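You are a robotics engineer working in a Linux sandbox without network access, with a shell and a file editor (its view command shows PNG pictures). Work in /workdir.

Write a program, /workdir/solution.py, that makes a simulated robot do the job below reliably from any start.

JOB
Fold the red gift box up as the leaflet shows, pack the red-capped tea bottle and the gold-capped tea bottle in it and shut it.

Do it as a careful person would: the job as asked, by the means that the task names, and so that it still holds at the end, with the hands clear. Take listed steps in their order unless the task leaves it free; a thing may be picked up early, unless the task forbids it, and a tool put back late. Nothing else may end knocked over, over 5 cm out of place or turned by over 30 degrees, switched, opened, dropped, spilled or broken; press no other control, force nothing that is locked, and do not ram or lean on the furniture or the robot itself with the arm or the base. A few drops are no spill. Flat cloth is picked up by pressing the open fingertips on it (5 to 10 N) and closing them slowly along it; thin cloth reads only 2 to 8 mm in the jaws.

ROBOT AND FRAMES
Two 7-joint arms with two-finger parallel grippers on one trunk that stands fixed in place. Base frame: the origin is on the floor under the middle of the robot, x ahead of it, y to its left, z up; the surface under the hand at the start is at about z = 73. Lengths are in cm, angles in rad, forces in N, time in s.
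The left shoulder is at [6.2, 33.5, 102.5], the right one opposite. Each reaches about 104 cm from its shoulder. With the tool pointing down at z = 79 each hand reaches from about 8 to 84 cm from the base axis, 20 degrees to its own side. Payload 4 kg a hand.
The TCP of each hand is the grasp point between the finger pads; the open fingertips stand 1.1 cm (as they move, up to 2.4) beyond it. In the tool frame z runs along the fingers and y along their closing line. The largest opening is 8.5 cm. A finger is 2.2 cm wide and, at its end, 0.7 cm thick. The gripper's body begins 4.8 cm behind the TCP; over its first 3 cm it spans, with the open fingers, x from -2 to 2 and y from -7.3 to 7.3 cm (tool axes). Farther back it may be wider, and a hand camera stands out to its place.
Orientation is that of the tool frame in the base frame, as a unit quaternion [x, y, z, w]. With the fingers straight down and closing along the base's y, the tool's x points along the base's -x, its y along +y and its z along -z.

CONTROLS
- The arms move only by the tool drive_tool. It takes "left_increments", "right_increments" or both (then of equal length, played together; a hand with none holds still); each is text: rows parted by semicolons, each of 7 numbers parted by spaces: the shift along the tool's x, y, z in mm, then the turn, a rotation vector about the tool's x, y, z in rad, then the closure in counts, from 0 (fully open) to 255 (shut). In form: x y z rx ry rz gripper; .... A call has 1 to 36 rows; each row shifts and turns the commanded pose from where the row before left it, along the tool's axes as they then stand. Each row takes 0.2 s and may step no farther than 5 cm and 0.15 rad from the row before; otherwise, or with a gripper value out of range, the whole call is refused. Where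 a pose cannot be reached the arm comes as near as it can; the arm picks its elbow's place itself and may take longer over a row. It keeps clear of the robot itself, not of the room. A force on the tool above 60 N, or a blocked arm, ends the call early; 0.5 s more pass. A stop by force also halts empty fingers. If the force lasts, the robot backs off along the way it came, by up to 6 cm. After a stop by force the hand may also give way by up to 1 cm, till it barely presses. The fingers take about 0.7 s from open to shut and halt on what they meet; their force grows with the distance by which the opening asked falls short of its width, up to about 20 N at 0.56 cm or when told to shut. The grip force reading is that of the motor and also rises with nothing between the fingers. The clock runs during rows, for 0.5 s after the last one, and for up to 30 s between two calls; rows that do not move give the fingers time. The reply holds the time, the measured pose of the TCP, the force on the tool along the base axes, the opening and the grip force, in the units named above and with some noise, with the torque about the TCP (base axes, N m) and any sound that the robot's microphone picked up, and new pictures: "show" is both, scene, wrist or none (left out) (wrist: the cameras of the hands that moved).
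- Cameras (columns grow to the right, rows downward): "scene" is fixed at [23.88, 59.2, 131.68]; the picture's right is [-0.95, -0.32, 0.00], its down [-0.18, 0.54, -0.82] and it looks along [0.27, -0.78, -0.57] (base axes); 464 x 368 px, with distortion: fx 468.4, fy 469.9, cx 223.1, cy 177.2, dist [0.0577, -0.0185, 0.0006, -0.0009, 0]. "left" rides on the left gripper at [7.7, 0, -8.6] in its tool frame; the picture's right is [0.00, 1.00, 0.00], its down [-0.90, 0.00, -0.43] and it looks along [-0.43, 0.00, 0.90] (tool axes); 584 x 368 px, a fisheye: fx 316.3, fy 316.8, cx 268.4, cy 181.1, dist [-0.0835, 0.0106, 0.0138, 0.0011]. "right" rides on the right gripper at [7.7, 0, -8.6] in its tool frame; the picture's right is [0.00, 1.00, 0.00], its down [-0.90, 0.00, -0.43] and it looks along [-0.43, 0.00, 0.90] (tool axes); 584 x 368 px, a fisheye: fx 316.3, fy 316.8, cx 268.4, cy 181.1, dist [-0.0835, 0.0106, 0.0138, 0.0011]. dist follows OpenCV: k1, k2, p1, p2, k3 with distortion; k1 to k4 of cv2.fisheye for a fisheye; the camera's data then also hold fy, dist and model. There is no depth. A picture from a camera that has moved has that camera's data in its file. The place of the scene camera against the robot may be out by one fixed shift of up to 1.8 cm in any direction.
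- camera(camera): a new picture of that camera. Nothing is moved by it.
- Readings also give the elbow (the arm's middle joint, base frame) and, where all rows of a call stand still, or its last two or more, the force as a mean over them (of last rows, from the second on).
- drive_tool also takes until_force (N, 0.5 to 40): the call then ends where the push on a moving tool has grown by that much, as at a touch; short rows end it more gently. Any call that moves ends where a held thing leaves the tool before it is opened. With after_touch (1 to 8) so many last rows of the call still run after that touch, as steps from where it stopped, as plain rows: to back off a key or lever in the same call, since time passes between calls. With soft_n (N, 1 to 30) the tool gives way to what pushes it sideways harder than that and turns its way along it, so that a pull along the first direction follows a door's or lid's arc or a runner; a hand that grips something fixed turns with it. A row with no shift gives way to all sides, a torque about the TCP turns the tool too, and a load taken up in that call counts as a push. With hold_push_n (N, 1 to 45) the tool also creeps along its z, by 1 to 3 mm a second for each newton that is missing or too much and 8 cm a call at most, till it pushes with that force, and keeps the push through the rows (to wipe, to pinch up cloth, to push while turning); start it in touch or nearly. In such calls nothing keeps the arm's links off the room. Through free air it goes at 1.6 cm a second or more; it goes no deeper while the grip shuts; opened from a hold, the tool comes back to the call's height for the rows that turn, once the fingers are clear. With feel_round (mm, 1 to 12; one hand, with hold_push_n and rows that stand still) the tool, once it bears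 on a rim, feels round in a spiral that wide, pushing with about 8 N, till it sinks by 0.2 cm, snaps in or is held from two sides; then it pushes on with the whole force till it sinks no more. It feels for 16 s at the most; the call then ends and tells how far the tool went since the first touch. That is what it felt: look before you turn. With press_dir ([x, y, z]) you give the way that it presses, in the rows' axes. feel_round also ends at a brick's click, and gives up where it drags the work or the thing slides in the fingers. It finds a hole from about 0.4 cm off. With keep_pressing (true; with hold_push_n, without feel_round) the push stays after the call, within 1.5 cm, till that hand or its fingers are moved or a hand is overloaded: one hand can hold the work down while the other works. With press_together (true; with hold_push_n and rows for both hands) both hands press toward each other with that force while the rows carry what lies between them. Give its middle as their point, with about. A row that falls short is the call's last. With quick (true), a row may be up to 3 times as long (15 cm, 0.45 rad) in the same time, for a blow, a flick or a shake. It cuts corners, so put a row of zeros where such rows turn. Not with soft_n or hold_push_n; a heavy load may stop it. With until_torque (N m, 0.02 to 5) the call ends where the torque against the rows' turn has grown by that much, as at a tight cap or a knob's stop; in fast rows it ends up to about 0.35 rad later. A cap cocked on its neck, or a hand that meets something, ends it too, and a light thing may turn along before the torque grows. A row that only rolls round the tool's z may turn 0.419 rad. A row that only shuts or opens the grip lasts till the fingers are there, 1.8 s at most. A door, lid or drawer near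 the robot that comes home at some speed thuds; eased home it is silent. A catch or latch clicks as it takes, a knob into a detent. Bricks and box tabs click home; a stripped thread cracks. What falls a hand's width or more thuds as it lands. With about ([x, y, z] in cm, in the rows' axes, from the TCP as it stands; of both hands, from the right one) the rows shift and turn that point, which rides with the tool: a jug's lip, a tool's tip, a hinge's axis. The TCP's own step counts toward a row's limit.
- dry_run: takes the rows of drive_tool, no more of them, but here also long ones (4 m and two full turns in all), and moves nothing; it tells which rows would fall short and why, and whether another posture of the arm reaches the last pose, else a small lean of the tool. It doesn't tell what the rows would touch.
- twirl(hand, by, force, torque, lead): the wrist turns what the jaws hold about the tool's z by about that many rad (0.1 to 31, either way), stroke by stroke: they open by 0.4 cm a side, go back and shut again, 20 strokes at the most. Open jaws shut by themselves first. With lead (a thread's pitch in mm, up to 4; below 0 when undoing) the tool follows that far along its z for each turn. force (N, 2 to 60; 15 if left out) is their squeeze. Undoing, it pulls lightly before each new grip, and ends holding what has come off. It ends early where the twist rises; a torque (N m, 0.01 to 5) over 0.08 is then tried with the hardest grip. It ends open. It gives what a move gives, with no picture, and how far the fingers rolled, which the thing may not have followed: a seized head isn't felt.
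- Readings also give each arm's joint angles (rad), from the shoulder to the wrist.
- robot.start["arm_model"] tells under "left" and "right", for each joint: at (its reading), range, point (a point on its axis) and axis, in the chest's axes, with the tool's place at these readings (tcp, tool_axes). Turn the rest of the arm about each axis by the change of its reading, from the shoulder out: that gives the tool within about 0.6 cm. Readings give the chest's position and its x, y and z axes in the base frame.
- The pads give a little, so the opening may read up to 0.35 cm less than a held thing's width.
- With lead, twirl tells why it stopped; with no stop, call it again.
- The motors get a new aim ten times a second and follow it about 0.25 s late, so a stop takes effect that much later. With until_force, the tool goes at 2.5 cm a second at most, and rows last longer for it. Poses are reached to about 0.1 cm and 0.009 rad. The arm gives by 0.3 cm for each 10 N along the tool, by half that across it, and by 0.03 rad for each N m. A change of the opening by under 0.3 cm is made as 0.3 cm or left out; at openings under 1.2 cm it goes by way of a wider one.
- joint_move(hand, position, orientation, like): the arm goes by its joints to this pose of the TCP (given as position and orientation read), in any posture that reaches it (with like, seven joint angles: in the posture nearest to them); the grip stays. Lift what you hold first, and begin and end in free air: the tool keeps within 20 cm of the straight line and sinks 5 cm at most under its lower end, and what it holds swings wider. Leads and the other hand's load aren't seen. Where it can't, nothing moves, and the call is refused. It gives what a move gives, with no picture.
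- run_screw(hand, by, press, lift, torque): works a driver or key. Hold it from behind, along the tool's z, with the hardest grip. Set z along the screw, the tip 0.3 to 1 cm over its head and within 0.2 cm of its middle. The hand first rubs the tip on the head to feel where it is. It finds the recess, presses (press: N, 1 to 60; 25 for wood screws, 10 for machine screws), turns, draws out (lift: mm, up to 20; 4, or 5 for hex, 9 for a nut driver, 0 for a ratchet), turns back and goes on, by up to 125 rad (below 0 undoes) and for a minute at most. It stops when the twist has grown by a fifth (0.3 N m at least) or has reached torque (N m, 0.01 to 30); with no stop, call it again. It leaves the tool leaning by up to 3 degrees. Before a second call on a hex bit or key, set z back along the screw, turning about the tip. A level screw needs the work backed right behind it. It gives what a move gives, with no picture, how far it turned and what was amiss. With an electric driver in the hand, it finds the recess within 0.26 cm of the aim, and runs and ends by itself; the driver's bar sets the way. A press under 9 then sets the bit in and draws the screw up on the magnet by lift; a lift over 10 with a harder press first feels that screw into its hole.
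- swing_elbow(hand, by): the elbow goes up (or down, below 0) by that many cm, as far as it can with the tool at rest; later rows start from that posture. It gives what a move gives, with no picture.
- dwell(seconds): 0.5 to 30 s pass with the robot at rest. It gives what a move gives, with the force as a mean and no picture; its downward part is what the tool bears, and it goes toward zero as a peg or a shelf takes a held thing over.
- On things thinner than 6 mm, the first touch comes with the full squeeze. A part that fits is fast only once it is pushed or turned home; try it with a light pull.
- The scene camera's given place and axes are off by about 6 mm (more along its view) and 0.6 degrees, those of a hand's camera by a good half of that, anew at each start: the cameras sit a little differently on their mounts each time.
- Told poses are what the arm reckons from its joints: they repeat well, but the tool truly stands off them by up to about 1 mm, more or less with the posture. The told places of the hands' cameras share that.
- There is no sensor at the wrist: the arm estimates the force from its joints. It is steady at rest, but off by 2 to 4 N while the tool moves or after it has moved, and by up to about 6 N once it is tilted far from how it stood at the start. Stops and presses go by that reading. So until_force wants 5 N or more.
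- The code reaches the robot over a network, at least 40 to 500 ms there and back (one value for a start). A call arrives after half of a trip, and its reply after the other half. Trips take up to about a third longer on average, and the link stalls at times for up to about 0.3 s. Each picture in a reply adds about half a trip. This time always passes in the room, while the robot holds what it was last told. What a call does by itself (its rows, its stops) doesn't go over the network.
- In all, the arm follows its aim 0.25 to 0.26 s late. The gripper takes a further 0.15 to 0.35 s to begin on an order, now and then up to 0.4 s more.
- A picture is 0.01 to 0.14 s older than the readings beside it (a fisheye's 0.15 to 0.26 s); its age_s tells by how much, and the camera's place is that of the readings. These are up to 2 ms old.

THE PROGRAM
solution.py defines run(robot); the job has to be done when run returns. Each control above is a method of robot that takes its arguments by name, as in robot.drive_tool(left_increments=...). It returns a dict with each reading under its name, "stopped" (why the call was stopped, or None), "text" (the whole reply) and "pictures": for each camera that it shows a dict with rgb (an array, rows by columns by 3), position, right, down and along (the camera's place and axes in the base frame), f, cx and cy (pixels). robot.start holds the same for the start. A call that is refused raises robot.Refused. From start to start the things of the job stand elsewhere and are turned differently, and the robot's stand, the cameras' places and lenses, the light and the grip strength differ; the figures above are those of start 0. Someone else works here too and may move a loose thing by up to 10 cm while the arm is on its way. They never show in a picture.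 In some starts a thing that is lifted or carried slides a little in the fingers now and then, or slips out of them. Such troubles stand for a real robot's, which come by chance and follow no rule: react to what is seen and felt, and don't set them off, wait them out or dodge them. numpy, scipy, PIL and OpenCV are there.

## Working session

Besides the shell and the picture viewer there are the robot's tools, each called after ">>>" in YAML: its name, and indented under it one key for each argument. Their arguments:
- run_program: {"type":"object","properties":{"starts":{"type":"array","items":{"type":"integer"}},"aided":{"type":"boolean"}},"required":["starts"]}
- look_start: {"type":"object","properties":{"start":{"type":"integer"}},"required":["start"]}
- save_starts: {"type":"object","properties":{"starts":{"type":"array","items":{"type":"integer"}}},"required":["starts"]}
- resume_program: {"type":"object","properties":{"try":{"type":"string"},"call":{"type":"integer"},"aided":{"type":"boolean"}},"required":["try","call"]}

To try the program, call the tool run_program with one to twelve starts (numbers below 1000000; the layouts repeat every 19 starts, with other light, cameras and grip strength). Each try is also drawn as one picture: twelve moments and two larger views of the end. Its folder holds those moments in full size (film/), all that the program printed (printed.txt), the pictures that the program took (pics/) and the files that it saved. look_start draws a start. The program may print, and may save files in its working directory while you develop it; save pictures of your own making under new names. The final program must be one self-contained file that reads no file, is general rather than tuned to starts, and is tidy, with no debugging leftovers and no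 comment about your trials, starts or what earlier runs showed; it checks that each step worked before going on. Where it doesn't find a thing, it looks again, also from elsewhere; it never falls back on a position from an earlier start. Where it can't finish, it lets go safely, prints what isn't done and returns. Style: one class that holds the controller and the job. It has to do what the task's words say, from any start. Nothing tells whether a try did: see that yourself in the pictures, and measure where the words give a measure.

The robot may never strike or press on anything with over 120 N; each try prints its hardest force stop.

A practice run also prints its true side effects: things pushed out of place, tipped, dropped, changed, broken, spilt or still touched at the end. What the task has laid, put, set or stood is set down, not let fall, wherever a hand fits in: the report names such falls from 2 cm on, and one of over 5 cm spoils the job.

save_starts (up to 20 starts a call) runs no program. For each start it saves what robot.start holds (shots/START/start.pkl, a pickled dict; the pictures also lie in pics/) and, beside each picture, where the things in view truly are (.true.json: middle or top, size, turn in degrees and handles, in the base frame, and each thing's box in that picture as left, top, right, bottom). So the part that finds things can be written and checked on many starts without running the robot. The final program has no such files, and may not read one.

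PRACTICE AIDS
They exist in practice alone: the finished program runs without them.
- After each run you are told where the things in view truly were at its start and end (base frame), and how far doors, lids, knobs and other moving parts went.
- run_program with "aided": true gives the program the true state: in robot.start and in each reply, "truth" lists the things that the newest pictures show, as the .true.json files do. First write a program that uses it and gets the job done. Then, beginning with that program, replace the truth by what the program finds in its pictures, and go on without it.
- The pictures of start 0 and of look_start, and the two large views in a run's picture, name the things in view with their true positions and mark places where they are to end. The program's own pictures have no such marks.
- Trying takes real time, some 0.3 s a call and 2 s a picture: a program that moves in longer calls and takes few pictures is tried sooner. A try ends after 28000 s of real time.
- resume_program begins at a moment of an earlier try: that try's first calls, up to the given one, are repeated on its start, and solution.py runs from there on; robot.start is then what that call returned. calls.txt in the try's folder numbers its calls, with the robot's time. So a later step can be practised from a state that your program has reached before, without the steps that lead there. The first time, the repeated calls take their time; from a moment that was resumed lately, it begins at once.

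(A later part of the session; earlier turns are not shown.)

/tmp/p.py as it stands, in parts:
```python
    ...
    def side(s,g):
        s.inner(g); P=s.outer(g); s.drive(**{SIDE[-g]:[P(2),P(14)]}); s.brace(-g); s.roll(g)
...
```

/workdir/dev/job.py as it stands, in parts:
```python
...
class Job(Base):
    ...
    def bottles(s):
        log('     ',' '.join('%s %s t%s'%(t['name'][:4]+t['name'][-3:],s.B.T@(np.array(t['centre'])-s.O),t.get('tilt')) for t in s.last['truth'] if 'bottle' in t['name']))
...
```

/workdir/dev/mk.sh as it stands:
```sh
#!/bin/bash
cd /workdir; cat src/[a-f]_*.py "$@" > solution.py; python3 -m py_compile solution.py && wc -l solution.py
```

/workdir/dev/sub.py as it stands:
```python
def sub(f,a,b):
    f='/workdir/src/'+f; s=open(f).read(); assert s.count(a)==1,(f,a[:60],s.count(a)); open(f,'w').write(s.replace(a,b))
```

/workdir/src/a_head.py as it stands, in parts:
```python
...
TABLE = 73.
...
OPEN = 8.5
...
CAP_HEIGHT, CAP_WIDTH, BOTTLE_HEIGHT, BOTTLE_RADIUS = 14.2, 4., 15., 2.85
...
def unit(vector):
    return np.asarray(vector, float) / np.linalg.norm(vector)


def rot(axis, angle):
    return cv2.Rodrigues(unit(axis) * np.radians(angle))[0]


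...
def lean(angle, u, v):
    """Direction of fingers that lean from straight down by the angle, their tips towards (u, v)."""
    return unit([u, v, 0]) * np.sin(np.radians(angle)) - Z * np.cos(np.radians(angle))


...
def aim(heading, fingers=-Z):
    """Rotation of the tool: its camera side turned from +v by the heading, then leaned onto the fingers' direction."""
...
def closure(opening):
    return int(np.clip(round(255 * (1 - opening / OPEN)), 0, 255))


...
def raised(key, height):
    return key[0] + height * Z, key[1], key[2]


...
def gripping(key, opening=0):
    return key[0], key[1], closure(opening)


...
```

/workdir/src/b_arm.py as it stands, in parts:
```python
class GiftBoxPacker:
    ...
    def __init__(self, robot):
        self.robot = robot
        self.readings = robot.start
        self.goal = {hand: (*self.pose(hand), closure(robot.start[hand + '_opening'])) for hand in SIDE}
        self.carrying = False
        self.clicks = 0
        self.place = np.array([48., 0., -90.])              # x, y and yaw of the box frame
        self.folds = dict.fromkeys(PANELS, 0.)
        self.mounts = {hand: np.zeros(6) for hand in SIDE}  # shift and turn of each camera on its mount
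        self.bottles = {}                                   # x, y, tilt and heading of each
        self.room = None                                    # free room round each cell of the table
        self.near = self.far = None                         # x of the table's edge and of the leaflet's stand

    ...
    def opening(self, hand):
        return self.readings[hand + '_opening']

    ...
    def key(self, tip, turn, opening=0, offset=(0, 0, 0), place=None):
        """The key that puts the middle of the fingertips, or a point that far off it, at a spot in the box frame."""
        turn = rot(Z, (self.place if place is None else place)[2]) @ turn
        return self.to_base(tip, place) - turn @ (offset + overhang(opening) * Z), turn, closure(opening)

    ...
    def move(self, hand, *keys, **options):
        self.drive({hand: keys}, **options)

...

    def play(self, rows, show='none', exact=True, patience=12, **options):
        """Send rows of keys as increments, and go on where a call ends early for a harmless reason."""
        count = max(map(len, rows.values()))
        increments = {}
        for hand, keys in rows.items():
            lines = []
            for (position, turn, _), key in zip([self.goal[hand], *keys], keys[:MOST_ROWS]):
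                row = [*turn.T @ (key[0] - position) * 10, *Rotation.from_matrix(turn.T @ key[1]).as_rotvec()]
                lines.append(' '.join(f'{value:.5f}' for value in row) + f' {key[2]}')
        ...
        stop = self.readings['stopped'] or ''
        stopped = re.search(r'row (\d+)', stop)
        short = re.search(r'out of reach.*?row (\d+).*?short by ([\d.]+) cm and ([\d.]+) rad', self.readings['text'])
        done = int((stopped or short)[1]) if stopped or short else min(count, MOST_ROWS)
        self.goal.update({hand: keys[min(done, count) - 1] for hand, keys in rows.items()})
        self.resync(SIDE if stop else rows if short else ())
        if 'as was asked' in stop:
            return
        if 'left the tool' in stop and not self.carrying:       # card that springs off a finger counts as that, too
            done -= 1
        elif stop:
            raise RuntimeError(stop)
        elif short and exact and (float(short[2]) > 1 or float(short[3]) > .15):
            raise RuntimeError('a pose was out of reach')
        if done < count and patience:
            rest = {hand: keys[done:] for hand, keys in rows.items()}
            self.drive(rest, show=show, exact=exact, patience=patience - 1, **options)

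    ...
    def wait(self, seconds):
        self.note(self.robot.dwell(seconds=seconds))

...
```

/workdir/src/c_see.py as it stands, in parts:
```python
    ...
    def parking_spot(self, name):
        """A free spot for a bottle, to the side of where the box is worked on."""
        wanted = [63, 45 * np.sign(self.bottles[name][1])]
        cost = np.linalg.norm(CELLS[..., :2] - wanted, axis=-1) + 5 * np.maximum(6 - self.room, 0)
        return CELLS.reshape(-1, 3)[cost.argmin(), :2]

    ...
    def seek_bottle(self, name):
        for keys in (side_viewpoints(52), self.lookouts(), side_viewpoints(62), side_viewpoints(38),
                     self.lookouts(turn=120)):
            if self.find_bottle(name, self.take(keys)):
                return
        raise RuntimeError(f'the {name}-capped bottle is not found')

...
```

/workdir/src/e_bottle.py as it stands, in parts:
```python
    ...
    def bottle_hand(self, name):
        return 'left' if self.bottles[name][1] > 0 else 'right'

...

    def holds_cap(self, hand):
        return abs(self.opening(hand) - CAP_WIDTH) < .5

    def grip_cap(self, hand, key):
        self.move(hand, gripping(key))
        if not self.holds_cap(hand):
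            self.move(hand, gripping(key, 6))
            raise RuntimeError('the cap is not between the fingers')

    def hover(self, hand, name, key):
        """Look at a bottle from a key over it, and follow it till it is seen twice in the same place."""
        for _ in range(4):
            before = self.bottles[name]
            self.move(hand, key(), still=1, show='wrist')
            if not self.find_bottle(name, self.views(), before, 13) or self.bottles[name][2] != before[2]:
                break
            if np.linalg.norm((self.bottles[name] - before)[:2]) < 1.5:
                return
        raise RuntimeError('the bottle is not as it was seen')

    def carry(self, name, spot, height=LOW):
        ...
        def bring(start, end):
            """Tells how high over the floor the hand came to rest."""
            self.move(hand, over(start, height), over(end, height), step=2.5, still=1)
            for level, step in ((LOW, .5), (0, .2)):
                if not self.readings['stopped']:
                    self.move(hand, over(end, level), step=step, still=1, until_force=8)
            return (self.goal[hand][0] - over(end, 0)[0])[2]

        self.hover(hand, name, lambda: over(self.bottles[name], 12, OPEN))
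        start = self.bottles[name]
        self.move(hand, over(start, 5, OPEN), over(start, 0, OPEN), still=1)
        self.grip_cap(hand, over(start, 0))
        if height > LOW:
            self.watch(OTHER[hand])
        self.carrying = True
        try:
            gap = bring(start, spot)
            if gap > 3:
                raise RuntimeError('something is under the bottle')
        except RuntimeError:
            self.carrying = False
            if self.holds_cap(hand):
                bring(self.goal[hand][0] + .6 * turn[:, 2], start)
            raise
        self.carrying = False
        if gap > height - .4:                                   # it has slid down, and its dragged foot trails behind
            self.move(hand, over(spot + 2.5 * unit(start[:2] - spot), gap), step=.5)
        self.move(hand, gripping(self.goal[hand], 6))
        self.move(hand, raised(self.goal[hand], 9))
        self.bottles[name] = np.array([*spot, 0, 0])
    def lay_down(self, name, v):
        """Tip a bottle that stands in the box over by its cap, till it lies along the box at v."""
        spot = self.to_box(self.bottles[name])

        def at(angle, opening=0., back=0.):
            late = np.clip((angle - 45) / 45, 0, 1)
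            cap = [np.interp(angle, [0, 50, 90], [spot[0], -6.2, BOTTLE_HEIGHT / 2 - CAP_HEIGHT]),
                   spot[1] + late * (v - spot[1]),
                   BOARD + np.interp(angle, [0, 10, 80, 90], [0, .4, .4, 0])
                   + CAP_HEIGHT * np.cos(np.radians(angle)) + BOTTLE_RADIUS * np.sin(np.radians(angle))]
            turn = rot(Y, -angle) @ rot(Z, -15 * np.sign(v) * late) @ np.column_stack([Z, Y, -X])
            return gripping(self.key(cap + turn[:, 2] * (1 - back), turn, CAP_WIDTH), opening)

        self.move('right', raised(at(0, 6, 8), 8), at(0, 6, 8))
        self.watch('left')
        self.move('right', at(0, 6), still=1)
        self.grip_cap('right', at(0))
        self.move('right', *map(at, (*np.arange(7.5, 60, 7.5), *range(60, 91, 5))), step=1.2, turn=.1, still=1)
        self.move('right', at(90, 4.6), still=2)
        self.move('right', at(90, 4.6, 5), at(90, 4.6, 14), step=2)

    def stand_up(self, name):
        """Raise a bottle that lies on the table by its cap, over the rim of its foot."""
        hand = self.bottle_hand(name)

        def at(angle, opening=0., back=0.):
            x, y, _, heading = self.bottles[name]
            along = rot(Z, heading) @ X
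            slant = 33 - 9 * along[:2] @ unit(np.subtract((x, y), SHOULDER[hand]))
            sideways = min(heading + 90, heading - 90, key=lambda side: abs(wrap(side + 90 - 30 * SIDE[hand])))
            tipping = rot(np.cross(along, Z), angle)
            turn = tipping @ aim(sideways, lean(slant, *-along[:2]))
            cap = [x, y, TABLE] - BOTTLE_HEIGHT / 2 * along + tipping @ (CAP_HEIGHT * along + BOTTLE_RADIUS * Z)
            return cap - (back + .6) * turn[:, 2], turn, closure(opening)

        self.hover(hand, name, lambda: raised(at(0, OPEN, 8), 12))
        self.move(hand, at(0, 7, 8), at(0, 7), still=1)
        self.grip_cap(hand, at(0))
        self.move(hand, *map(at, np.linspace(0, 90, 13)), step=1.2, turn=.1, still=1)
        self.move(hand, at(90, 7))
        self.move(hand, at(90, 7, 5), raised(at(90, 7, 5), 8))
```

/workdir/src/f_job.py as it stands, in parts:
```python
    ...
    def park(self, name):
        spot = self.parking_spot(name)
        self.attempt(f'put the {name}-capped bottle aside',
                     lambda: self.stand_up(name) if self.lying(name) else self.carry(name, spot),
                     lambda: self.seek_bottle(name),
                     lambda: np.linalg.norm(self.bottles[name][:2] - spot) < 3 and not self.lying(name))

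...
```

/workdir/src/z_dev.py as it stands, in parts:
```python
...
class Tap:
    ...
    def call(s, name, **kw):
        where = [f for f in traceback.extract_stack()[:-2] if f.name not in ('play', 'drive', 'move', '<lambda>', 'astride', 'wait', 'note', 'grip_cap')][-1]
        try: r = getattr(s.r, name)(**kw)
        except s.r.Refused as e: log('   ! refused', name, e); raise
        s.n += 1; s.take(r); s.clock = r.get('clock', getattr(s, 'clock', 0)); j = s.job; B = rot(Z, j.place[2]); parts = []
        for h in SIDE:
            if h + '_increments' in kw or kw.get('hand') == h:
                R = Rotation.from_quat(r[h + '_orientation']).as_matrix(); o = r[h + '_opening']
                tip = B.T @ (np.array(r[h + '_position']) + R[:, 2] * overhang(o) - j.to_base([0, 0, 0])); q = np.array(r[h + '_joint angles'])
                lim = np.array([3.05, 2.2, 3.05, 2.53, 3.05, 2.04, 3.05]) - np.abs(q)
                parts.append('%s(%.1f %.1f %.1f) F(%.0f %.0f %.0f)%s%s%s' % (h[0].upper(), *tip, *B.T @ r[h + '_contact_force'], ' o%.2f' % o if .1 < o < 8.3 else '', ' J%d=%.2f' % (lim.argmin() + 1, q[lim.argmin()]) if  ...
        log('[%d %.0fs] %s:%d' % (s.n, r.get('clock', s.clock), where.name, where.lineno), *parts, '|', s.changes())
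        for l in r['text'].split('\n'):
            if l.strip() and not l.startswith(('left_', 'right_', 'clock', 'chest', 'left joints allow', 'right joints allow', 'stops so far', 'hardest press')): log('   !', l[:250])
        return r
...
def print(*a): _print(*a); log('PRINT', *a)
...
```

```bash
cd /workdir && python3 - <<'EOF'
import sys; sys.path.insert(0,'dev')
from sub import sub
s=open('src/e_bottle.py').read()
i=s.index('    def stand_up')
s=s[:i]+'''    def stand_up(self, name):
        """Take a lying bottle round its middle, turn it upright in the air and set it down by touch at the side."""
        hand, spot = self.bottle_hand(name), self.parking_spot(name)

        def over(level, opening=0):
            x, y, _, heading = self.bottles[name]
            turn = aim(heading - 90) @ rot(Y, -12)
            return np.array([x, y, TABLE + BOTTLE_RADIUS + level]), turn, closure(opening)

        def upright(level):
            return np.array([*spot, TABLE + BOTTLE_HEIGHT / 2 + level]), aim(-90, lean(78, 1, 0)), closure(0)

        self.hover(hand, name, lambda: over(14, OPEN))
        self.move(hand, over(0, OPEN), still=1, exact=False)
        self.grip(hand, 2 * BOTTLE_RADIUS)
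        self.move(hand, over(10), exact=False)
        self.move(hand, upright(6), upright(2.5), step=2.5, still=1)
        self.move(hand, upright(-2), step=.3, until_force=8)
        self.move(hand, gripping(self.goal[hand], OPEN))
        self.move(hand, raised(self.goal[hand], 14))

'''
open('src/e_bottle.py','w').write(s)
sub('e_bottle.py','''    def holds_cap(self, hand):
        return abs(self.opening(hand) - CAP_WIDTH) < .5

    def grip_cap(self, hand, key):
        self.move(hand, gripping(key))
        if not self.holds_cap(hand):
            self.move(hand, gripping(key, 6))
            raise RuntimeError('the cap is not between the fingers')
''','''    def holds(self, hand, width=CAP_WIDTH):
        return abs(self.opening(hand) - width) < .5

    def grip(self, hand, width=CAP_WIDTH):
        self.move(hand, gripping(self.goal[hand]))
        if not self.holds(hand, width):
            self.move(hand, gripping(self.goal[hand], width + 2))
            raise RuntimeError('the bottle is not between the fingers')
''')
sub('e_bottle.py',"self.grip_cap(hand, over(start, 0))","self.grip(hand)")
sub('e_bottle.py',"self.holds_cap(hand):\n                bring","self.holds(hand):\n                bring")
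sub('e_bottle.py',"self.grip_cap('right', at(0))","self.grip('right')")
sub('e_bottle.py',"self.move(hand, key(), still=1, show='wrist')","self.move(hand, key(), still=1, show='wrist', exact=False)")
sub('z_dev.py',"'grip_cap'","'grip'")
EOF
python3 - <<'EOF'
import sys; sys.path.insert(0,'/workdir')
exec(open('/workdir/src/a_head.py').read())
print(aim(-90)@rot(Y,-12)); print(aim(-90,lean(12,-1,0)))
EOF
cat > /tmp/r.py <<'EOF'
def knock(s, name, d):
    hand = s.bottle_hand(name); b = s.bottles[name][:2]; d = unit(d)
    k = lambda t, z: (np.array([*(b + t * d), TABLE + z]), aim(-90, lean(10, 1, 0)), 255)
    s.move(hand, k(-5, 26), k(-5, 15.5), exact=False); s.move(hand, k(5, 15.5), step=.8); s.move(hand, k(5, 26), exact=False); s.wait(5)
@guarded
def run(robot):
    s = resume(robot, '060_start502', 19)
    s.park('gold')
    knock(s, 'gold', (-1, .4)); s.seek_bottle('gold'); s.park('gold')
    knock(s, 'red', (.3, 1)); s.seek_bottle('red'); s.park('red')
    knock(s, 'red', (-1, -1)); s.seek_bottle('red'); s.park('red')
    knock(s, 'gold', (1, .6)); s.seek_bottle('gold'); s.park('gold')
EOF
dev/mk.sh src/z_dev.py src/r.py /tmp/r.py
```

```text
[[ 9.78147601e-01  6.12323400e-17 -2.07911691e-01]
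 [ 5.98942664e-17 -1.00000000e+00 -1.27309193e-17]
 [-2.07911691e-01  0.00000000e+00 -9.78147601e-01]]
[[ 9.78147601e-01  5.98942664e-17 -2.07911691e-01]
 [ 6.12323400e-17 -1.00000000e+00  0.00000000e+00]
 [-2.07911691e-01 -1.27309193e-17 -9.78147601e-01]]
1339 solution.py
```

>>> resume_program:
  try: "060_start502"
  call: 19
  aided: true

```text
start 502: the program ran to its end; ended at 388 s after 108 calls; force stops 0; side effects: none; picture: runs/064_start502/film.png
truly, at the start (base frame, cm): red gift box middle [40.4, 4.7, 73.1], turned -124.0 degrees; red-capped tea bottle middle [49.7, 31.6, 80.3], turned -123.0 degrees; red gift box inside top [40.7, 4.5, 73.3], turned -124.0 degrees; gold-capped tea bottle middle [38.1, -32.8, 80.3], turned 96.0 degrees; red bottle cap middle [49.7, 31.6, 87.2], turned -123.0 degrees; gold bottle cap middle [38.1, -32.8, 87.2], turned 96.0 degrees; red gift box left inner wall middle [51.9, 21.5, 73.1], turned to 0.0 degrees (shut 90.0, open 0.0); red gift box left wall top middle [49.8, 18.5, 73.1], turned to 0.0 degrees (shut 90.0, open 0.0); red gift box left front ear middle [39.2, 20.5, 73.1], turned to -0.0 degrees (shut 90.0, open 0.0); red gift box left outer wall middle [47.8, 15.5, 73.1], turned to 0.0 degrees (shut 90.0, open 0.0); red gift box right lid wing middle [50.7, -15.7, 73.1], turned to 0.0 degrees (shut 90.0, open 0.0); red gift box lid middle [56.8, -6.6, 73.1], turned to -0.0 degrees (shut 90.0, open 0.0); red gift box right back ear middle [41.6, -11.0, 73.1], turned to 0.0 degrees (shut 90.0, open 0.0); red gift box tuck flap middle [64.7, -11.9, 73.1], turned to -0.0 degrees (shut 90.0, open 0.0); red gift box back wall middle [48.7, -1.0, 73.1], turned to -0.0 degrees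 (shut 90.0, open 0.0); red gift box left back ear middle [55.5, 9.3, 73.1], turned to 0.0 degrees (shut 90.0, open 0.0)
truly, at the end (base frame, cm): red gift box middle [40.3, 4.7, 73.2], turned -124.0 degrees; red-capped tea bottle middle [62.8, 45.0, 80.3], turned -161.0 degrees; red gift box inside top [40.7, 4.4, 73.3], turned -124.0 degrees; gold-capped tea bottle middle [63.1, -45.1, 80.3], turned -126.0 degrees; red bottle cap middle [62.8, 45.0, 87.2], turned -161.0 degrees; gold bottle cap middle [63.1, -45.1, 87.2], turned -126.0 degrees; red gift box left inner wall middle [51.8, 21.4, 73.2], turned to 0.0 degrees (shut 90.0, open 0.0); red gift box left wall top middle [49.7, 18.4, 73.2], turned to -0.1 degrees (shut 90.0, open 0.0); red gift box left front ear middle [39.1, 20.4, 73.2], turned to 0.0 degrees (shut 90.0, open 0.0); red gift box right lid wing middle [50.7, -15.8, 73.2], turned to 0.0 degrees (shut 90.0, open 0.0); red gift box left outer wall middle [47.7, 15.4, 73.2], turned to 0.0 degrees (shut 90.0, open 0.0)
truly, parts that move: red gift box left inner wall turns from 90 (shut) to 0 (open) degrees: 0 at the start, 0 to 0.1 on the way, 0 at the end; red gift box left wall top turns from 90 (shut) to 0 (open) degrees: 0 at the start, -0.1 to 0 on the way, -0.1 at the end; red gift box left front ear turns from 90 (shut) to 0 (open) degrees: -0 at the start, -0 to -0 on the way, 0 at the end; red gift box left outer wall turns from 90 (shut) to 0 (open) degrees: 0 at the start, 0 to 0 on the way, 0 at the end; red gift box right lid wing turns from 90 (shut) to 0 (open) degrees: 0 at the start, 0 to 0 on the way, 0 at the end; red gift box lid turns from 90 (shut) to 0 (open) degrees: -0 at the start, -0 to -0 on the way, -0 at the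 end; red gift box right back ear turns from 90 (shut) to 0 (open) degrees: 0 at the start, 0 to 0 on the way, 0 at the end; red gift box tuck flap turns from 90 (shut) to 0 (open) degrees: -0 at the start, -0 to -0 on the way, 0 at the end
```

```bash
cd /workdir && cut -c1-190 runs/064_start502/log.txt | grep -v "straighten\|rise:\|take:" | head -130
```

```text
[20 0s] resume:1315 | @40.4,4.7,-124 gol@38.1,-32.8,80.3 red@49.7,31.6,80.3
   ! taken
[21 0s] resume:1315 | 
   ! taken
[22 0s] resume:1315 | 
   ! taken
[23 71s] hover:1034 R(32.0 19.5 25.8) F(-1 2 -0) | 
    V bottle gold 0.43 [ 38.3  -32.85   0.     0.  ] err 0.21
[24 73s] carry:1061 R(32.1 19.6 13.8) F(-1 1 -2) | 
[25 75s] carry:1062 R(32.1 19.6 12.6) F(-0 1 -2) o3.92 | 
[26 79s] bring:1053 R(28.1 46.8 14.3) F(-1 -1 -5) o3.92 | gol@62.8,-45.0,82.0
[27 80s] bring:1056 R(28.1 46.8 14.2) F(-1 -1 -6) o3.92 | 
[28 83s] bring:1056 R(28.1 46.9 12.6) F(-0 -1 -4) o3.92 | gol@62.8,-45.0,80.3
[29 85s] carry:1078 R(28.1 46.9 13.0) F(-0 -1 -1) o6.00 | 
[30 86s] carry:1079 R(28.1 46.8 22.0) F(-2 1 -3) o6.05 | 
    V bottle gold 0.48 [ 62.8  -44.75   0.     0.  ] err 0.27
[35 96s] knock:1331 R(26.8 51.7 13.1) F(-3 1 -3) | 
[36 100s] knock:1331 R(28.9 42.0 13.1) F(-2 2 -2) | gol@57.6,-38.1,75.8 t90
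   ! heard: thud
[37 101s] knock:1331 R(28.9 42.0 23.6) F(-1 1 -2) | 
[38 107s] knock:1331 | 
    V bottle gold 0.05 [ 52.85 -35.2    0.     0.  ] err 5.53
    V bottle gold 0.57 [ 57.61 -38.28  90.   148.47] err 0.14
[43 122s] hover:1034 R(25.8 38.9 15.8) F(-3 1 -2) | 
    V bottle gold 0.04 [ 52.01 -32.38   0.     0.  ] err 8.00
    V bottle gold 0.50 [ 57.48 -38.23  90.   148.2 ] err 0.04
[44 124s] stand_up:1116 R(25.8 38.7 1.7) F(-1 1 -2) | 
[45 126s] stand_up:1117 R(25.8 38.9 0.9) F(-1 -0 0) o5.55 | gol@57.4,-38.3,75.8 t90
[46 128s] stand_up:1118 R(25.8 38.9 10.8) F(-4 1 -7) o5.55 | gol@57.4,-38.3,85.6 t90
[47 134s] stand_up:1119 R(27.1 48.4 9.6) F(-1 -1 -6) o5.55 | gol@63.1,-45.0,83.0 t1
[48 137s] stand_up:1120 R(27.2 48.5 6.9) F(-1 -1 -2) o5.55 | gol@63.1,-45.1,80.3
   ! stopped in row 12 (right hand): the force on the tool changed by as much as was asked; the commanded pose now lies on the row's line, as far along as the tool got
[49 139s] stand_up:1121 R(27.6 47.7 7.1) F(-2 -0 -2) | 
[50 140s] stand_up:1122 R(27.7 47.8 21.1) F(-5 0 -4) J4=2.36 | 
    V bottle gold 0.49 [ 63.   -44.85   0.     0.  ] err 0.27
[55 156s] knock:1331 L(-22.8 -5.6 13.1) F(0 -1 -2) | 
[56 159s] knock:1331 L(-32.4 -8.7 13.1) F(0 -2 -1) | red@45.7,41.2,75.8 t90
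[57 161s] knock:1331 L(-32.4 -8.7 23.7) F(1 0 -1) | red@45.3,41.3,75.8 t90
[58 167s] knock:1331 | 
    V bottle red 0.05 [47.55 45.55  0.    0.  ] err 4.81
    V bottle red 0.33 [44.81 41.6  90.   69.6 ] err 0.57
[63 184s] hover:1034 L(-32.6 -17.2 15.7) F(1 0 2) | 
    V bottle red 0.20 [45.11 38.6   0.    0.  ] err 2.71
    V bottle red 0.47 [45.31 40.9  90.   72.6 ] err 0.40
[64 187s] stand_up:1116 L(-32.4 -16.3 1.8) F(-1 -1 -0) | 
[65 189s] stand_up:1117 L(-32.2 -16.3 0.9) F(1 -1 -0) o5.55 | 
[66 190s] stand_up:1118 L(-32.2 -16.3 10.9) F(1 -0 -3) o5.55 | red@45.4,41.3,85.7 t90
[67 195s] stand_up:1119 L(-47.1 -2.5 9.5) F(-1 -2 -3) o5.55 | red@63.1,45.1,83.3 t1
[68 199s] stand_up:1120 L(-47.1 -2.5 6.6) F(-1 -3 -1) o5.55 | red@63.1,45.0,80.3
   ! stopped in row 13 (left hand): the force on the tool changed by as much as was asked; the commanded pose now lies on the row's line, as far along as the tool got
[69 201s] stand_up:1121 L(-46.6 -3.2 6.8) F(-3 -2 -1) | 
[70 202s] stand_up:1122 L(-46.6 -3.3 20.8) F(-1 -2 -2) J4=2.35 | 
    V bottle red 0.52 [63.   44.92  0.    0.  ] err 0.13
[75 220s] knock:1331 L(-51.0 -2.8 13.1) F(0 1 0) | 
[76 223s] knock:1331 L(-41.2 -4.8 13.0) F(1 1 -1) | red@61.0,33.0,75.8 t90
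[77 225s] knock:1331 L(-41.2 -4.8 23.6) F(1 -2 0) | red@65.1,26.8,75.8 t90
[78 231s] knock:1331 | red@64.9,27.1,75.8 t90
    V bottle red 0.05 [58.7  26.15  0.    0.  ] err 6.27
    V bottle red 0.49 [ 64.68  27.1   90.   213.77] err 0.22
[83 250s] hover:1034 L(-32.4 7.4 15.8) F(1 -1 -2) | 
    V bottle red 0.04 [57.13 23.7   0.    0.  ] err 8.48
    V bottle red 0.51 [ 65.03  27.45  90.   213.6 ] err 0.38
[84 252s] stand_up:1116 L(-32.8 7.6 1.7) F(0 -2 -2) | 
[85 254s] stand_up:1117 L(-33.0 7.7 0.9) F(0 -2 1) o5.55 | red@64.8,27.3,75.8 t90
[86 256s] stand_up:1118 L(-33.0 7.7 11.1) F(0 -2 -0) o5.67 | red@64.8,27.3,80.1 t62
[87 256s] stand_up:1119 L(-33.3 7.6 10.5) F(-1 -2 1) | red@56.3,21.9,76.0 t88
   ! heard: thud
   ! stopped in row 1 (left hand): the held thing left the tool; the commanded pose is now the measured one
[88 262s] stand_up:1119 L(-47.4 -2.2 9.5) F(-1 -2 -0) | 
[89 266s] stand_up:1120 L(-47.3 -2.2 5.1) F(-2 -2 -1) | 
[90 268s] stand_up:1121 L(-46.6 -3.3 5.4) F(-2 -2 -1) | 
[91 270s] stand_up:1122 L(-46.5 -3.3 19.3) F(1 -3 -2) J4=2.37 | 
    V bottle red 0.09 [50.4  24.07  0.    0.  ] err 6.29
    V bottle red 0.50 [ 56.33  21.8   90.   217.2 ] err 0.10
[96 294s] hover:1034 L(-23.2 3.6 15.7) F(0 -1 -0) | 
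    V bottle red 0.11 [49.88 17.75  0.    0.  ] err 7.65
    V bottle red 0.46 [ 56.63  22.15  90.   210.8 ] err 0.41
[97 296s] stand_up:1116 L(-23.6 3.7 1.7) F(2 0 2) | 
[98 299s] stand_up:1117 L(-23.8 3.8 0.9) F(2 -1 1) o5.55 | 
[99 300s] stand_up:1118 L(-23.8 3.7 10.8) F(2 -1 -3) o5.55 | red@56.2,22.0,85.9 t88
[100 306s] stand_up:1119 L(-47.1 -2.5 9.5) F(-1 -3 -4) o5.55 | red@62.8,45.0,83.3 t2
[101 310s] stand_up:1120 L(-47.1 -2.4 6.5) F(1 -4 -1) o5.55 | red@62.9,45.0,80.3
   ! stopped in row 14 (left hand): the force on the tool changed by as much as was asked; the commanded pose now lies on the row's line, as far along as the tool got
[102 312s] stand_up:1121 L(-46.5 -3.2 6.7) F(-0 -2 -2) | 
[103 314s] stand_up:1122 L(-46.5 -3.2 20.7) F(0 -3 -2) J4=2.38 | 
    V bottle red 0.49 [62.7  44.92  0.    0.  ] err 0.12
[108 334s] knock:1331 R(32.4 45.1 13.1) F(-2 1 -2) | 
[109 338s] knock:1331 R(23.3 49.1 13.1) F(0 -0 -2) | gol@66.5,-35.9,75.9 t90
[110 340s] knock:1331 R(23.3 49.2 23.6) F(0 2 -3) | gol@66.8,-36.4,75.8 t90
[111 346s] knock:1331 | 
    V bottle gold 0.04 [ 69.6 -32.9   0.    0. ] err 4.48
    V bottle gold 0.57 [ 66.75 -36.25  90.    34.8 ] err 0.16
[116 360s] hover:1034 R(19.1 44.9 15.6) F(-2 -0 -3) | 
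    V bottle gold 0.05 [ 74.6 -32.7   0.    0. ] err 8.63
    V bottle gold 0.47 [ 66.95 -36.05  90.    31.2 ] err 0.38
[117 362s] stand_up:1116 R(18.8 45.0 1.7) F(-0 -1 -2) | 
[118 364s] stand_up:1117 R(19.0 44.9 1.0) F(2 2 0) o5.60 | gol@66.7,-36.2,75.8 t90
[119 366s] stand_up:1118 R(19.0 44.9 10.9) F(-2 1 -6) o5.60 | gol@66.8,-36.2,85.7 t90
[120 371s] stand_up:1119 R(27.1 48.4 9.5) F(-4 -0 -4) o5.60 | gol@63.1,-45.0,82.7 t1
[121 374s] stand_up:1120 R(27.1 48.6 7.2) F(-5 -1 -3) o5.55 | gol@63.2,-45.1,80.4 t1
   ! stopped in row 11 (right hand): the force on the tool changed by as much as was asked; the commanded pose now lies on the row's line, as far along as the tool got
[122 375s] stand_up:1121 R(27.6 47.7 7.4) F(-5 -2 -3) | gol@63.1,-45.1,80.3
[123 377s] stand_up:1122 R(27.5 47.7 21.3) F(-3 0 -5) J4=2.37 | 
    V bottle gold 0.52 [ 63.   -44.85   0.     0.  ] err 0.27
```

View /workdir/runs/064_start502/film.png

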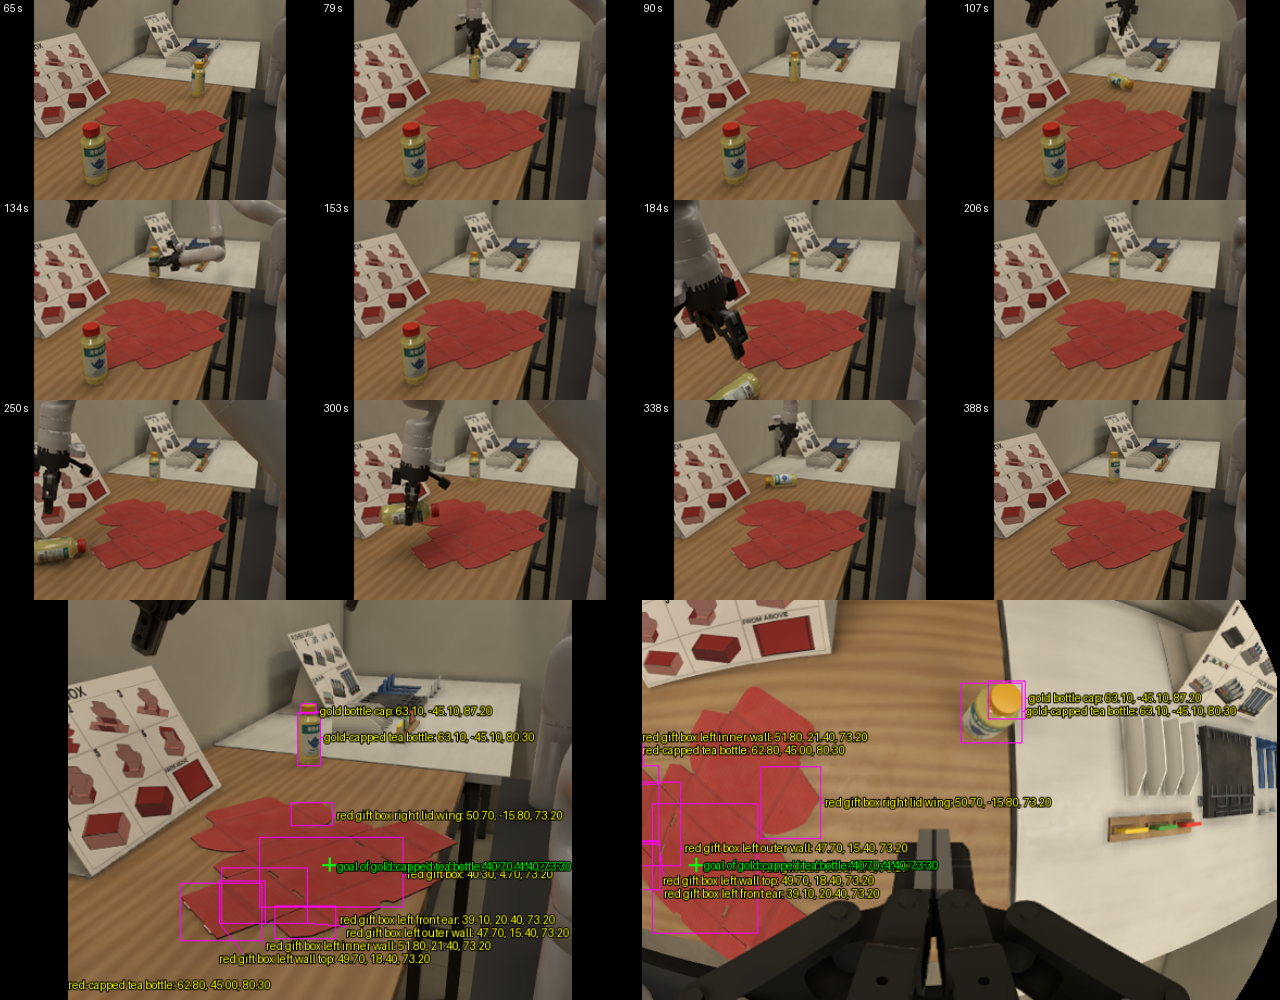

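```bash
cd /workdir && python3 - <<'EOF'
import sys; sys.path.insert(0,'dev')
from sub import sub
sub('b_arm.py',"        self.carrying = False\n","")
sub('b_arm.py',"exact=True, patience=12, **options):","exact=True, loaded=False, patience=12, **options):")
sub('b_arm.py',"if 'left the tool' in stop and not self.carrying:       # card","if 'left the tool' in stop and not loaded:              # card")
sub('b_arm.py',"exact=exact, patience=patience - 1","exact=exact, loaded=loaded, patience=patience - 1")
sub('e_bottle.py',"self.move(hand, over(start, height), over(end, height), step=2.5, still=1)","self.move(hand, over(start, height), over(end, height), step=2.5, still=1, loaded=True)")
sub('e_bottle.py',"self.move(hand, over(end, level), step=step, still=1, until_force=8)","self.move(hand, over(end, level), step=step, still=1, loaded=True, until_force=8)")
sub('e_bottle.py',"        self.carrying = True\n","")
sub('e_bottle.py',"            self.carrying = False\n            if self.holds","            if self.holds")
sub('e_bottle.py',"        self.carrying = False\n","")
sub('e_bottle.py',"""        self.move(hand, over(10), exact=False)
        self.move(hand, upright(6), upright(2.5), step=2.5, still=1)
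        self.move(hand, upright(-2), step=.3, until_force=8)
""","""        self.move(hand, over(10), upright(6), upright(2.5), step=2.5, still=1, exact=False, loaded=True)
        self.move(hand, upright(-2), step=.3, exact=False, loaded=True, until_force=8)
""")
EOF
grep -n carrying src/*.py; dev/mk.sh src/z_dev.py
```

```text
src/d_fold.py:11:        """Raise a flat flap by pushing on its free edge with the shut fingers and carrying it along its arc."""
1307 solution.py
```

>>> run_program:
  starts: [513,533,553,573,593,613,633,653,673,693,713,733]
  aided: true

```text
start 513: the program ran to its end; ended at 1173 s after 458 calls; force stops 0; side effects: none; picture: runs/065_start513/film.png
truly, at the start (base frame, cm): red gift box middle [31.9, -11.8, 73.1], turned -88.0 degrees; red-capped tea bottle middle [47.5, 17.4, 80.3], turned -165.0 degrees; red gift box inside top [32.3, -11.8, 73.3], turned -88.0 degrees; gold-capped tea bottle middle [58.3, -36.5, 80.3], turned 162.0 degrees; gold bottle cap middle [58.3, -36.5, 87.2], turned 162.0 degrees; red bottle cap middle [47.5, 17.4, 87.2], turned -165.0 degrees; red gift box right lid wing middle [52.4, -22.1, 73.1], turned to 0.0 degrees (shut 90.0, open 0.0); red gift box right back ear middle [42.3, -23.7, 73.1], turned to 0.0 degrees (shut 90.0, open 0.0); red gift box left lid wing middle [51.6, 0.0, 73.1], turned to 0.0 degrees (shut 90.0, open 0.0); red gift box right inner wall middle [32.7, -32.1, 73.1], turned to 0.0 degrees (shut 90.0, open 0.0); red gift box right wall top middle [32.5, -28.5, 73.1], turned to 0.0 degrees (shut 90.0, open 0.0); red gift box left back ear middle [41.4, 0.9, 73.1], turned to 0.0 degrees (shut 90.0, open 0.0); red gift box right outer wall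 middle [32.4, -24.8, 73.1], turned to 0.0 degrees (shut 90.0, open 0.0); red gift box lid middle [51.8, -11.1, 73.1], turned to -0.0 degrees (shut 90.0, open 0.0); red gift box tuck flap middle [61.4, -10.7, 73.1], turned to -0.0 degrees (shut 90.0, open 0.0); red gift box back wall middle [42.0, -11.4, 73.1], turned to -0.0 degrees (shut 90.0, open 0.0)
truly, at the end (base frame, cm): red gift box middle [50.3, 0.2, 73.1], turned -91.0 degrees; red gift box left wall top middle [50.4, 9.5, 79.9], turned to 88.8 degrees (shut 90.0, open 0.0); red gift box right wall top middle [50.1, -9.1, 79.9], turned to 89.7 degrees (shut 90.0, open 0.0); red gift box left lid wing middle [50.4, 8.6, 77.1], turned to 92.2 degrees (shut 90.0, open 0.0); red gift box left outer wall middle [50.4, 9.9, 76.5], turned to 89.6 degrees (shut 90.0, open 0.0); red gift box left inner wall middle [50.4, 9.2, 76.6], turned to 90.6 degrees (shut 90.0, open 0.0); red gift box right lid wing middle [50.1, -8.2, 77.1], turned to 92.8 degrees (shut 90.0, open 0.0); red gift box right outer wall middle [50.1, -9.4, 76.5], turned to 89.6 degrees (shut 90.0, open 0.0); red gift box right inner wall middle [50.1, -8.7, 76.6], turned to 89.7 degrees (shut 90.0, open 0.0); red gift box lid middle [50.3, 0.2, 79.6], turned to 90.9 degrees (shut 90.0, open 0.0); red gift box front wall middle [43.5, 0.3, 76.5], turned to 89.2 degrees (shut 90.0, open 0.0); red gift box back wall middle [56.9, 0.1, 76.5], turned to 91.1 degrees (shut 90.0, open 0.0); gift box leaflet middle [78.9, -8.3, 86.3], turned -88.0 degrees; ice tube middle [41.0, 51.5, 76.3], turned -90.0 degrees
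truly, parts that move: red gift box right lid wing turns from 90 (shut) to 0 (open) degrees: 0 at the start, 0 to 158.8 on the way, 92.8 at the end; red gift box right back ear turns from 90 (shut) to 0 (open) degrees: 0 at the start, -0.5 to 150.6 on the way, 89.6 at the end; red gift box left lid wing turns from 90 (shut) to 0 (open) degrees: 0 at the start, 0 to 158.6 on the way, 92.2 at the end; red gift box right inner wall turns from 90 (shut) to 0 (open) degrees: 0 at the start, 0 to 154.7 on the way, 89.7 at the end; red gift box right wall top turns from 90 (shut) to 0 (open) degrees: 0 at the start, 0 to 91.2 on the way, 89.7 at the end; red gift box left back ear turns from 90 (shut) to 0 (open) degrees: 0 at the start, -0.5 to 150.9 on the way, 89.6 at the end; red gift box right outer wall turns from 90 (shut) to 0 (open) degrees: 0 at the start, 0 to 90.5 on the way, 89.6 at the end; red gift box lid turns from 90 (shut) to 0 (open) degrees: -0 at the start, -106.1 to 90.9 on the way, 90.9 at the end
The box is folded up, packed with both bottles and shut.

start 533: the program ran to its end; ended at 1133 s after 435 calls; force stops 0; side effects: none; picture: runs/065_start533/film.png
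truly, at the start (base frame, cm): red gift box middle [48.9, 3.2, 73.1], turned -178.0 degrees; red-capped tea bottle middle [57.6, 35.8, 80.3], turned 145.0 degrees; red gift box inside top [48.9, 2.8, 73.3], turned -178.0 degrees; gold-capped tea bottle middle [52.3, -40.4, 80.3], turned 162.0 degrees; gold bottle cap middle [52.3, -40.4, 87.2], turned 162.0 degrees; red bottle cap middle [57.6, 35.8, 87.2], turned 145.0 degrees; red gift box tuck flap middle [49.9, -26.3, 73.1], turned to -0.0 degrees (shut 90.0, open 0.0); red gift box lid middle [49.6, -16.7, 73.1], turned to 0.0 degrees (shut 90.0, open 0.0); red gift box left lid wing middle [60.6, -16.5, 73.1], turned to 0.0 degrees (shut 90.0, open 0.0); red gift box right lid wing middle [38.6, -17.2, 73.1], turned to 0.0 degrees (shut 90.0, open 0.0); red gift box front wall middle [48.6, 13.2, 73.1], turned to 0.0 degrees (shut 90.0, open 0.0); red gift box back wall middle [49.2, -6.9, 73.1], turned to -0.0 degrees (shut 90.0, open 0.0); red gift box left back ear middle [61.5, -6.3, 73.1], turned to 0.0 degrees (shut 90.0, open 0.0); red gift box left front ear middle [60.9, 13.5, 73.1], turned to -0.0 degrees (shut 90.0, open 0.0); red gift box right front ear middle [36.3, 12.7, 73.1], turned to -0.0 degrees (shut 90.0, open 0.0); red gift box right back ear middle [36.9, -7.1, 73.1], turned to 0.0 degrees (shut 90.0, open 0.0)
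truly, at the end (base frame, cm): red gift box left wall top middle [51.1, 9.1, 79.9], turned to 85.0 degrees (shut 90.0, open 0.0); red gift box right wall top middle [50.9, -9.6, 79.9], turned to 85.8 degrees (shut 90.0, open 0.0); red gift box left lid wing middle [51.0, 8.2, 77.1], turned to 92.0 degrees (shut 90.0, open 0.0); red gift box left outer wall middle [51.1, 9.4, 76.5], turned to 89.6 degrees (shut 90.0, open 0.0); red gift box left inner wall middle [51.1, 8.7, 76.6], turned to 94.4 degrees (shut 90.0, open 0.0); red gift box right lid wing middle [50.9, -8.6, 77.1], turned to 93.3 degrees (shut 90.0, open 0.0); red gift box right outer wall middle [50.9, -9.9, 76.5], turned to 89.6 degrees (shut 90.0, open 0.0); red gift box right inner wall middle [50.9, -9.2, 76.6], turned to 93.5 degrees (shut 90.0, open 0.0); red gift box lid middle [51.0, -0.2, 79.6], turned to 90.9 degrees (shut 90.0, open 0.0); red gift box front wall middle [44.2, -0.2, 76.5], turned to 89.2 degrees (shut 90.0, open 0.0); red gift box back wall middle [57.6, -0.3, 76.5], turned to 91.1 degrees (shut 90.0, open 0.0); gift box leaflet middle [84.1, 0.0, 86.3], turned -90.0 degrees
truly, parts that move: red gift box tuck flap turns from 90 (shut) to 0 (open) degrees: -0 at the start, -0 to 142.2 on the way, 88.8 at the end; red gift box lid turns from 90 (shut) to 0 (open) degrees: 0 at the start, -107.3 to 90.9 on the way, 90.9 at the end; red gift box left lid wing turns from 90 (shut) to 0 (open) degrees: 0 at the start, 0 to 159.1 on the way, 92 at the end; red gift box right lid wing turns from 90 (shut) to 0 (open) degrees: 0 at the start, 0 to 159.2 on the way, 93.3 at the end; red gift box front wall turns from 90 (shut) to 0 (open) degrees: 0 at the start, 0 to 135.2 on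 the way, 89.2 at the end; red gift box back wall turns from 90 (shut) to 0 (open) degrees: -0 at the start, -0 to 134.5 on the way, 91.1 at the end; red gift box left back ear turns from 90 (shut) to 0 (open) degrees: 0 at the start, -0.4 to 150.7 on the way, 89.6 at the end; red gift box left front ear turns from 90 (shut) to 0 (open) degrees: -0 at the start, -1.5 to 151.7 on the way, 89.6 at the end
The box is folded up, packed with both bottles and shut.

start 553: the program ran to its end; ended at 1180 s after 457 calls; force stops 0; side effects: none; picture: runs/065_start553/film.png
truly, at the start (base frame, cm): red gift box middle [46.3, 5.4, 73.1], turned -88.0 degrees; red-capped tea bottle middle [64.8, 30.3, 80.3], turned 122.0 degrees; red gift box inside top [46.7, 5.4, 73.3], turned -88.0 degrees; gold-capped tea bottle middle [43.6, -25.8, 80.3], turned -37.0 degrees; gold bottle cap middle [43.6, -25.8, 87.2], turned -37.0 degrees; red bottle cap middle [64.8, 30.3, 87.2], turned 122.0 degrees; red gift box right inner wall middle [46.9, -14.9, 73.1], turned to 0.0 degrees (shut 90.0, open 0.0); red gift box right wall top middle [46.8, -11.2, 73.1], turned to 0.0 degrees (shut 90.0, open 0.0); red gift box right outer wall middle [46.6, -7.6, 73.1], turned to 0.0 degrees (shut 90.0, open 0.0); red gift box right back ear middle [56.5, -6.6, 73.1], turned to 0.0 degrees (shut 90.0, open 0.0); red gift box left wall top middle [45.8, 22.1, 73.1], turned to 0.0 degrees (shut 90.0, open 0.0); red gift box left outer wall middle [45.9, 18.4, 73.1], turned to 0.0 degrees (shut 90.0, open 0.0); red gift box left inner wall middle [45.7, 25.7, 73.1], turned to 0.0 degrees (shut 90.0, open 0.0); red gift box left back ear middle [55.8, 18.0, 73.1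], turned to 0.0 degrees (shut 90.0, open 0.0); red gift box right front ear middle [36.7, -7.2, 73.1], turned to -0.0 degrees (shut 90.0, open 0.0); red gift box right lid wing middle [66.7, -5.0, 73.1], turned to 0.0 degrees (shut 90.0, open 0.0)
truly, at the end (base frame, cm): red gift box left wall top middle [51.6, 8.8, 79.9], turned to 83.3 degrees (shut 90.0, open 0.0); red gift box right wall top middle [50.8, -9.8, 79.8], turned to 91.2 degrees (shut 90.0, open 0.0); red gift box left lid wing middle [51.5, 7.8, 77.1], turned to 93.2 degrees (shut 90.0, open 0.0); red gift box left outer wall middle [51.6, 9.1, 76.5], turned to 89.6 degrees (shut 90.0, open 0.0); red gift box left inner wall middle [51.6, 8.4, 76.6], turned to 96.0 degrees (shut 90.0, open 0.0); red gift box right lid wing middle [50.8, -8.9, 77.1], turned to 93.4 degrees (shut 90.0, open 0.0); red gift box right outer wall middle [50.8, -10.2, 76.5], turned to 89.6 degrees (shut 90.0, open 0.0); red gift box right inner wall middle [50.8, -9.4, 76.5], turned to 88.1 degrees (shut 90.0, open 0.0); red gift box lid middle [51.2, -0.5, 79.6], turned to 90.9 degrees (shut 90.0, open 0.0); red gift box front wall middle [44.5, -0.2, 76.5], turned to 89.3 degrees (shut 90.0, open 0.0); red gift box back wall middle [57.8, -0.8, 76.5], turned to 91.1 degrees (shut 90.0, open 0.0)
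truly, parts that move: red gift box right inner wall turns from 90 (shut) to 0 (open) degrees: 0 at the start, 0 to 154.1 on the way, 88.1 at the end; red gift box right wall top turns from 90 (shut) to 0 (open) degrees: 0 at the start, 0 to 92.6 on the way, 91.2 at the end; red gift box right outer wall turns from 90 (shut) to 0 (open) degrees: 0 at the start, 0 to 90.5 on the way, 89.6 at the end; red gift box right back ear turns from 90 (shut) to 0 (open) degrees: 0 at the start, -0.9 to 149.1 on the way, 89.6 at the end; red gift box left wall top turns from 90 (shut) to 0 (open) degrees: 0 at the start, 0 to 84.6 on the way, 83.3 at the end; red gift box left outer wall turns from 90 (shut) to 0 (open) degrees: 0 at the start, 0 to 90.5 on the way, 89.6 at the end; red gift box left inner wall turns from 90 (shut) to 0 (open) degrees: 0 at the start, 0 to 153.9 on the way, 96 at the end; red gift box left back ear turns from 90 (shut) to 0 (open) degrees: 0 at the start, -0.9 to 151.5 on the way, 89.6 at the end
While trying to fold the front wall up: a pose was out of reach.
The box is folded up, packed with both bottles and shut.

start 573: the program ran to its end; ended at 1201 s after 448 calls; force stops 0; side effects: none; picture: runs/065_start573/film.png
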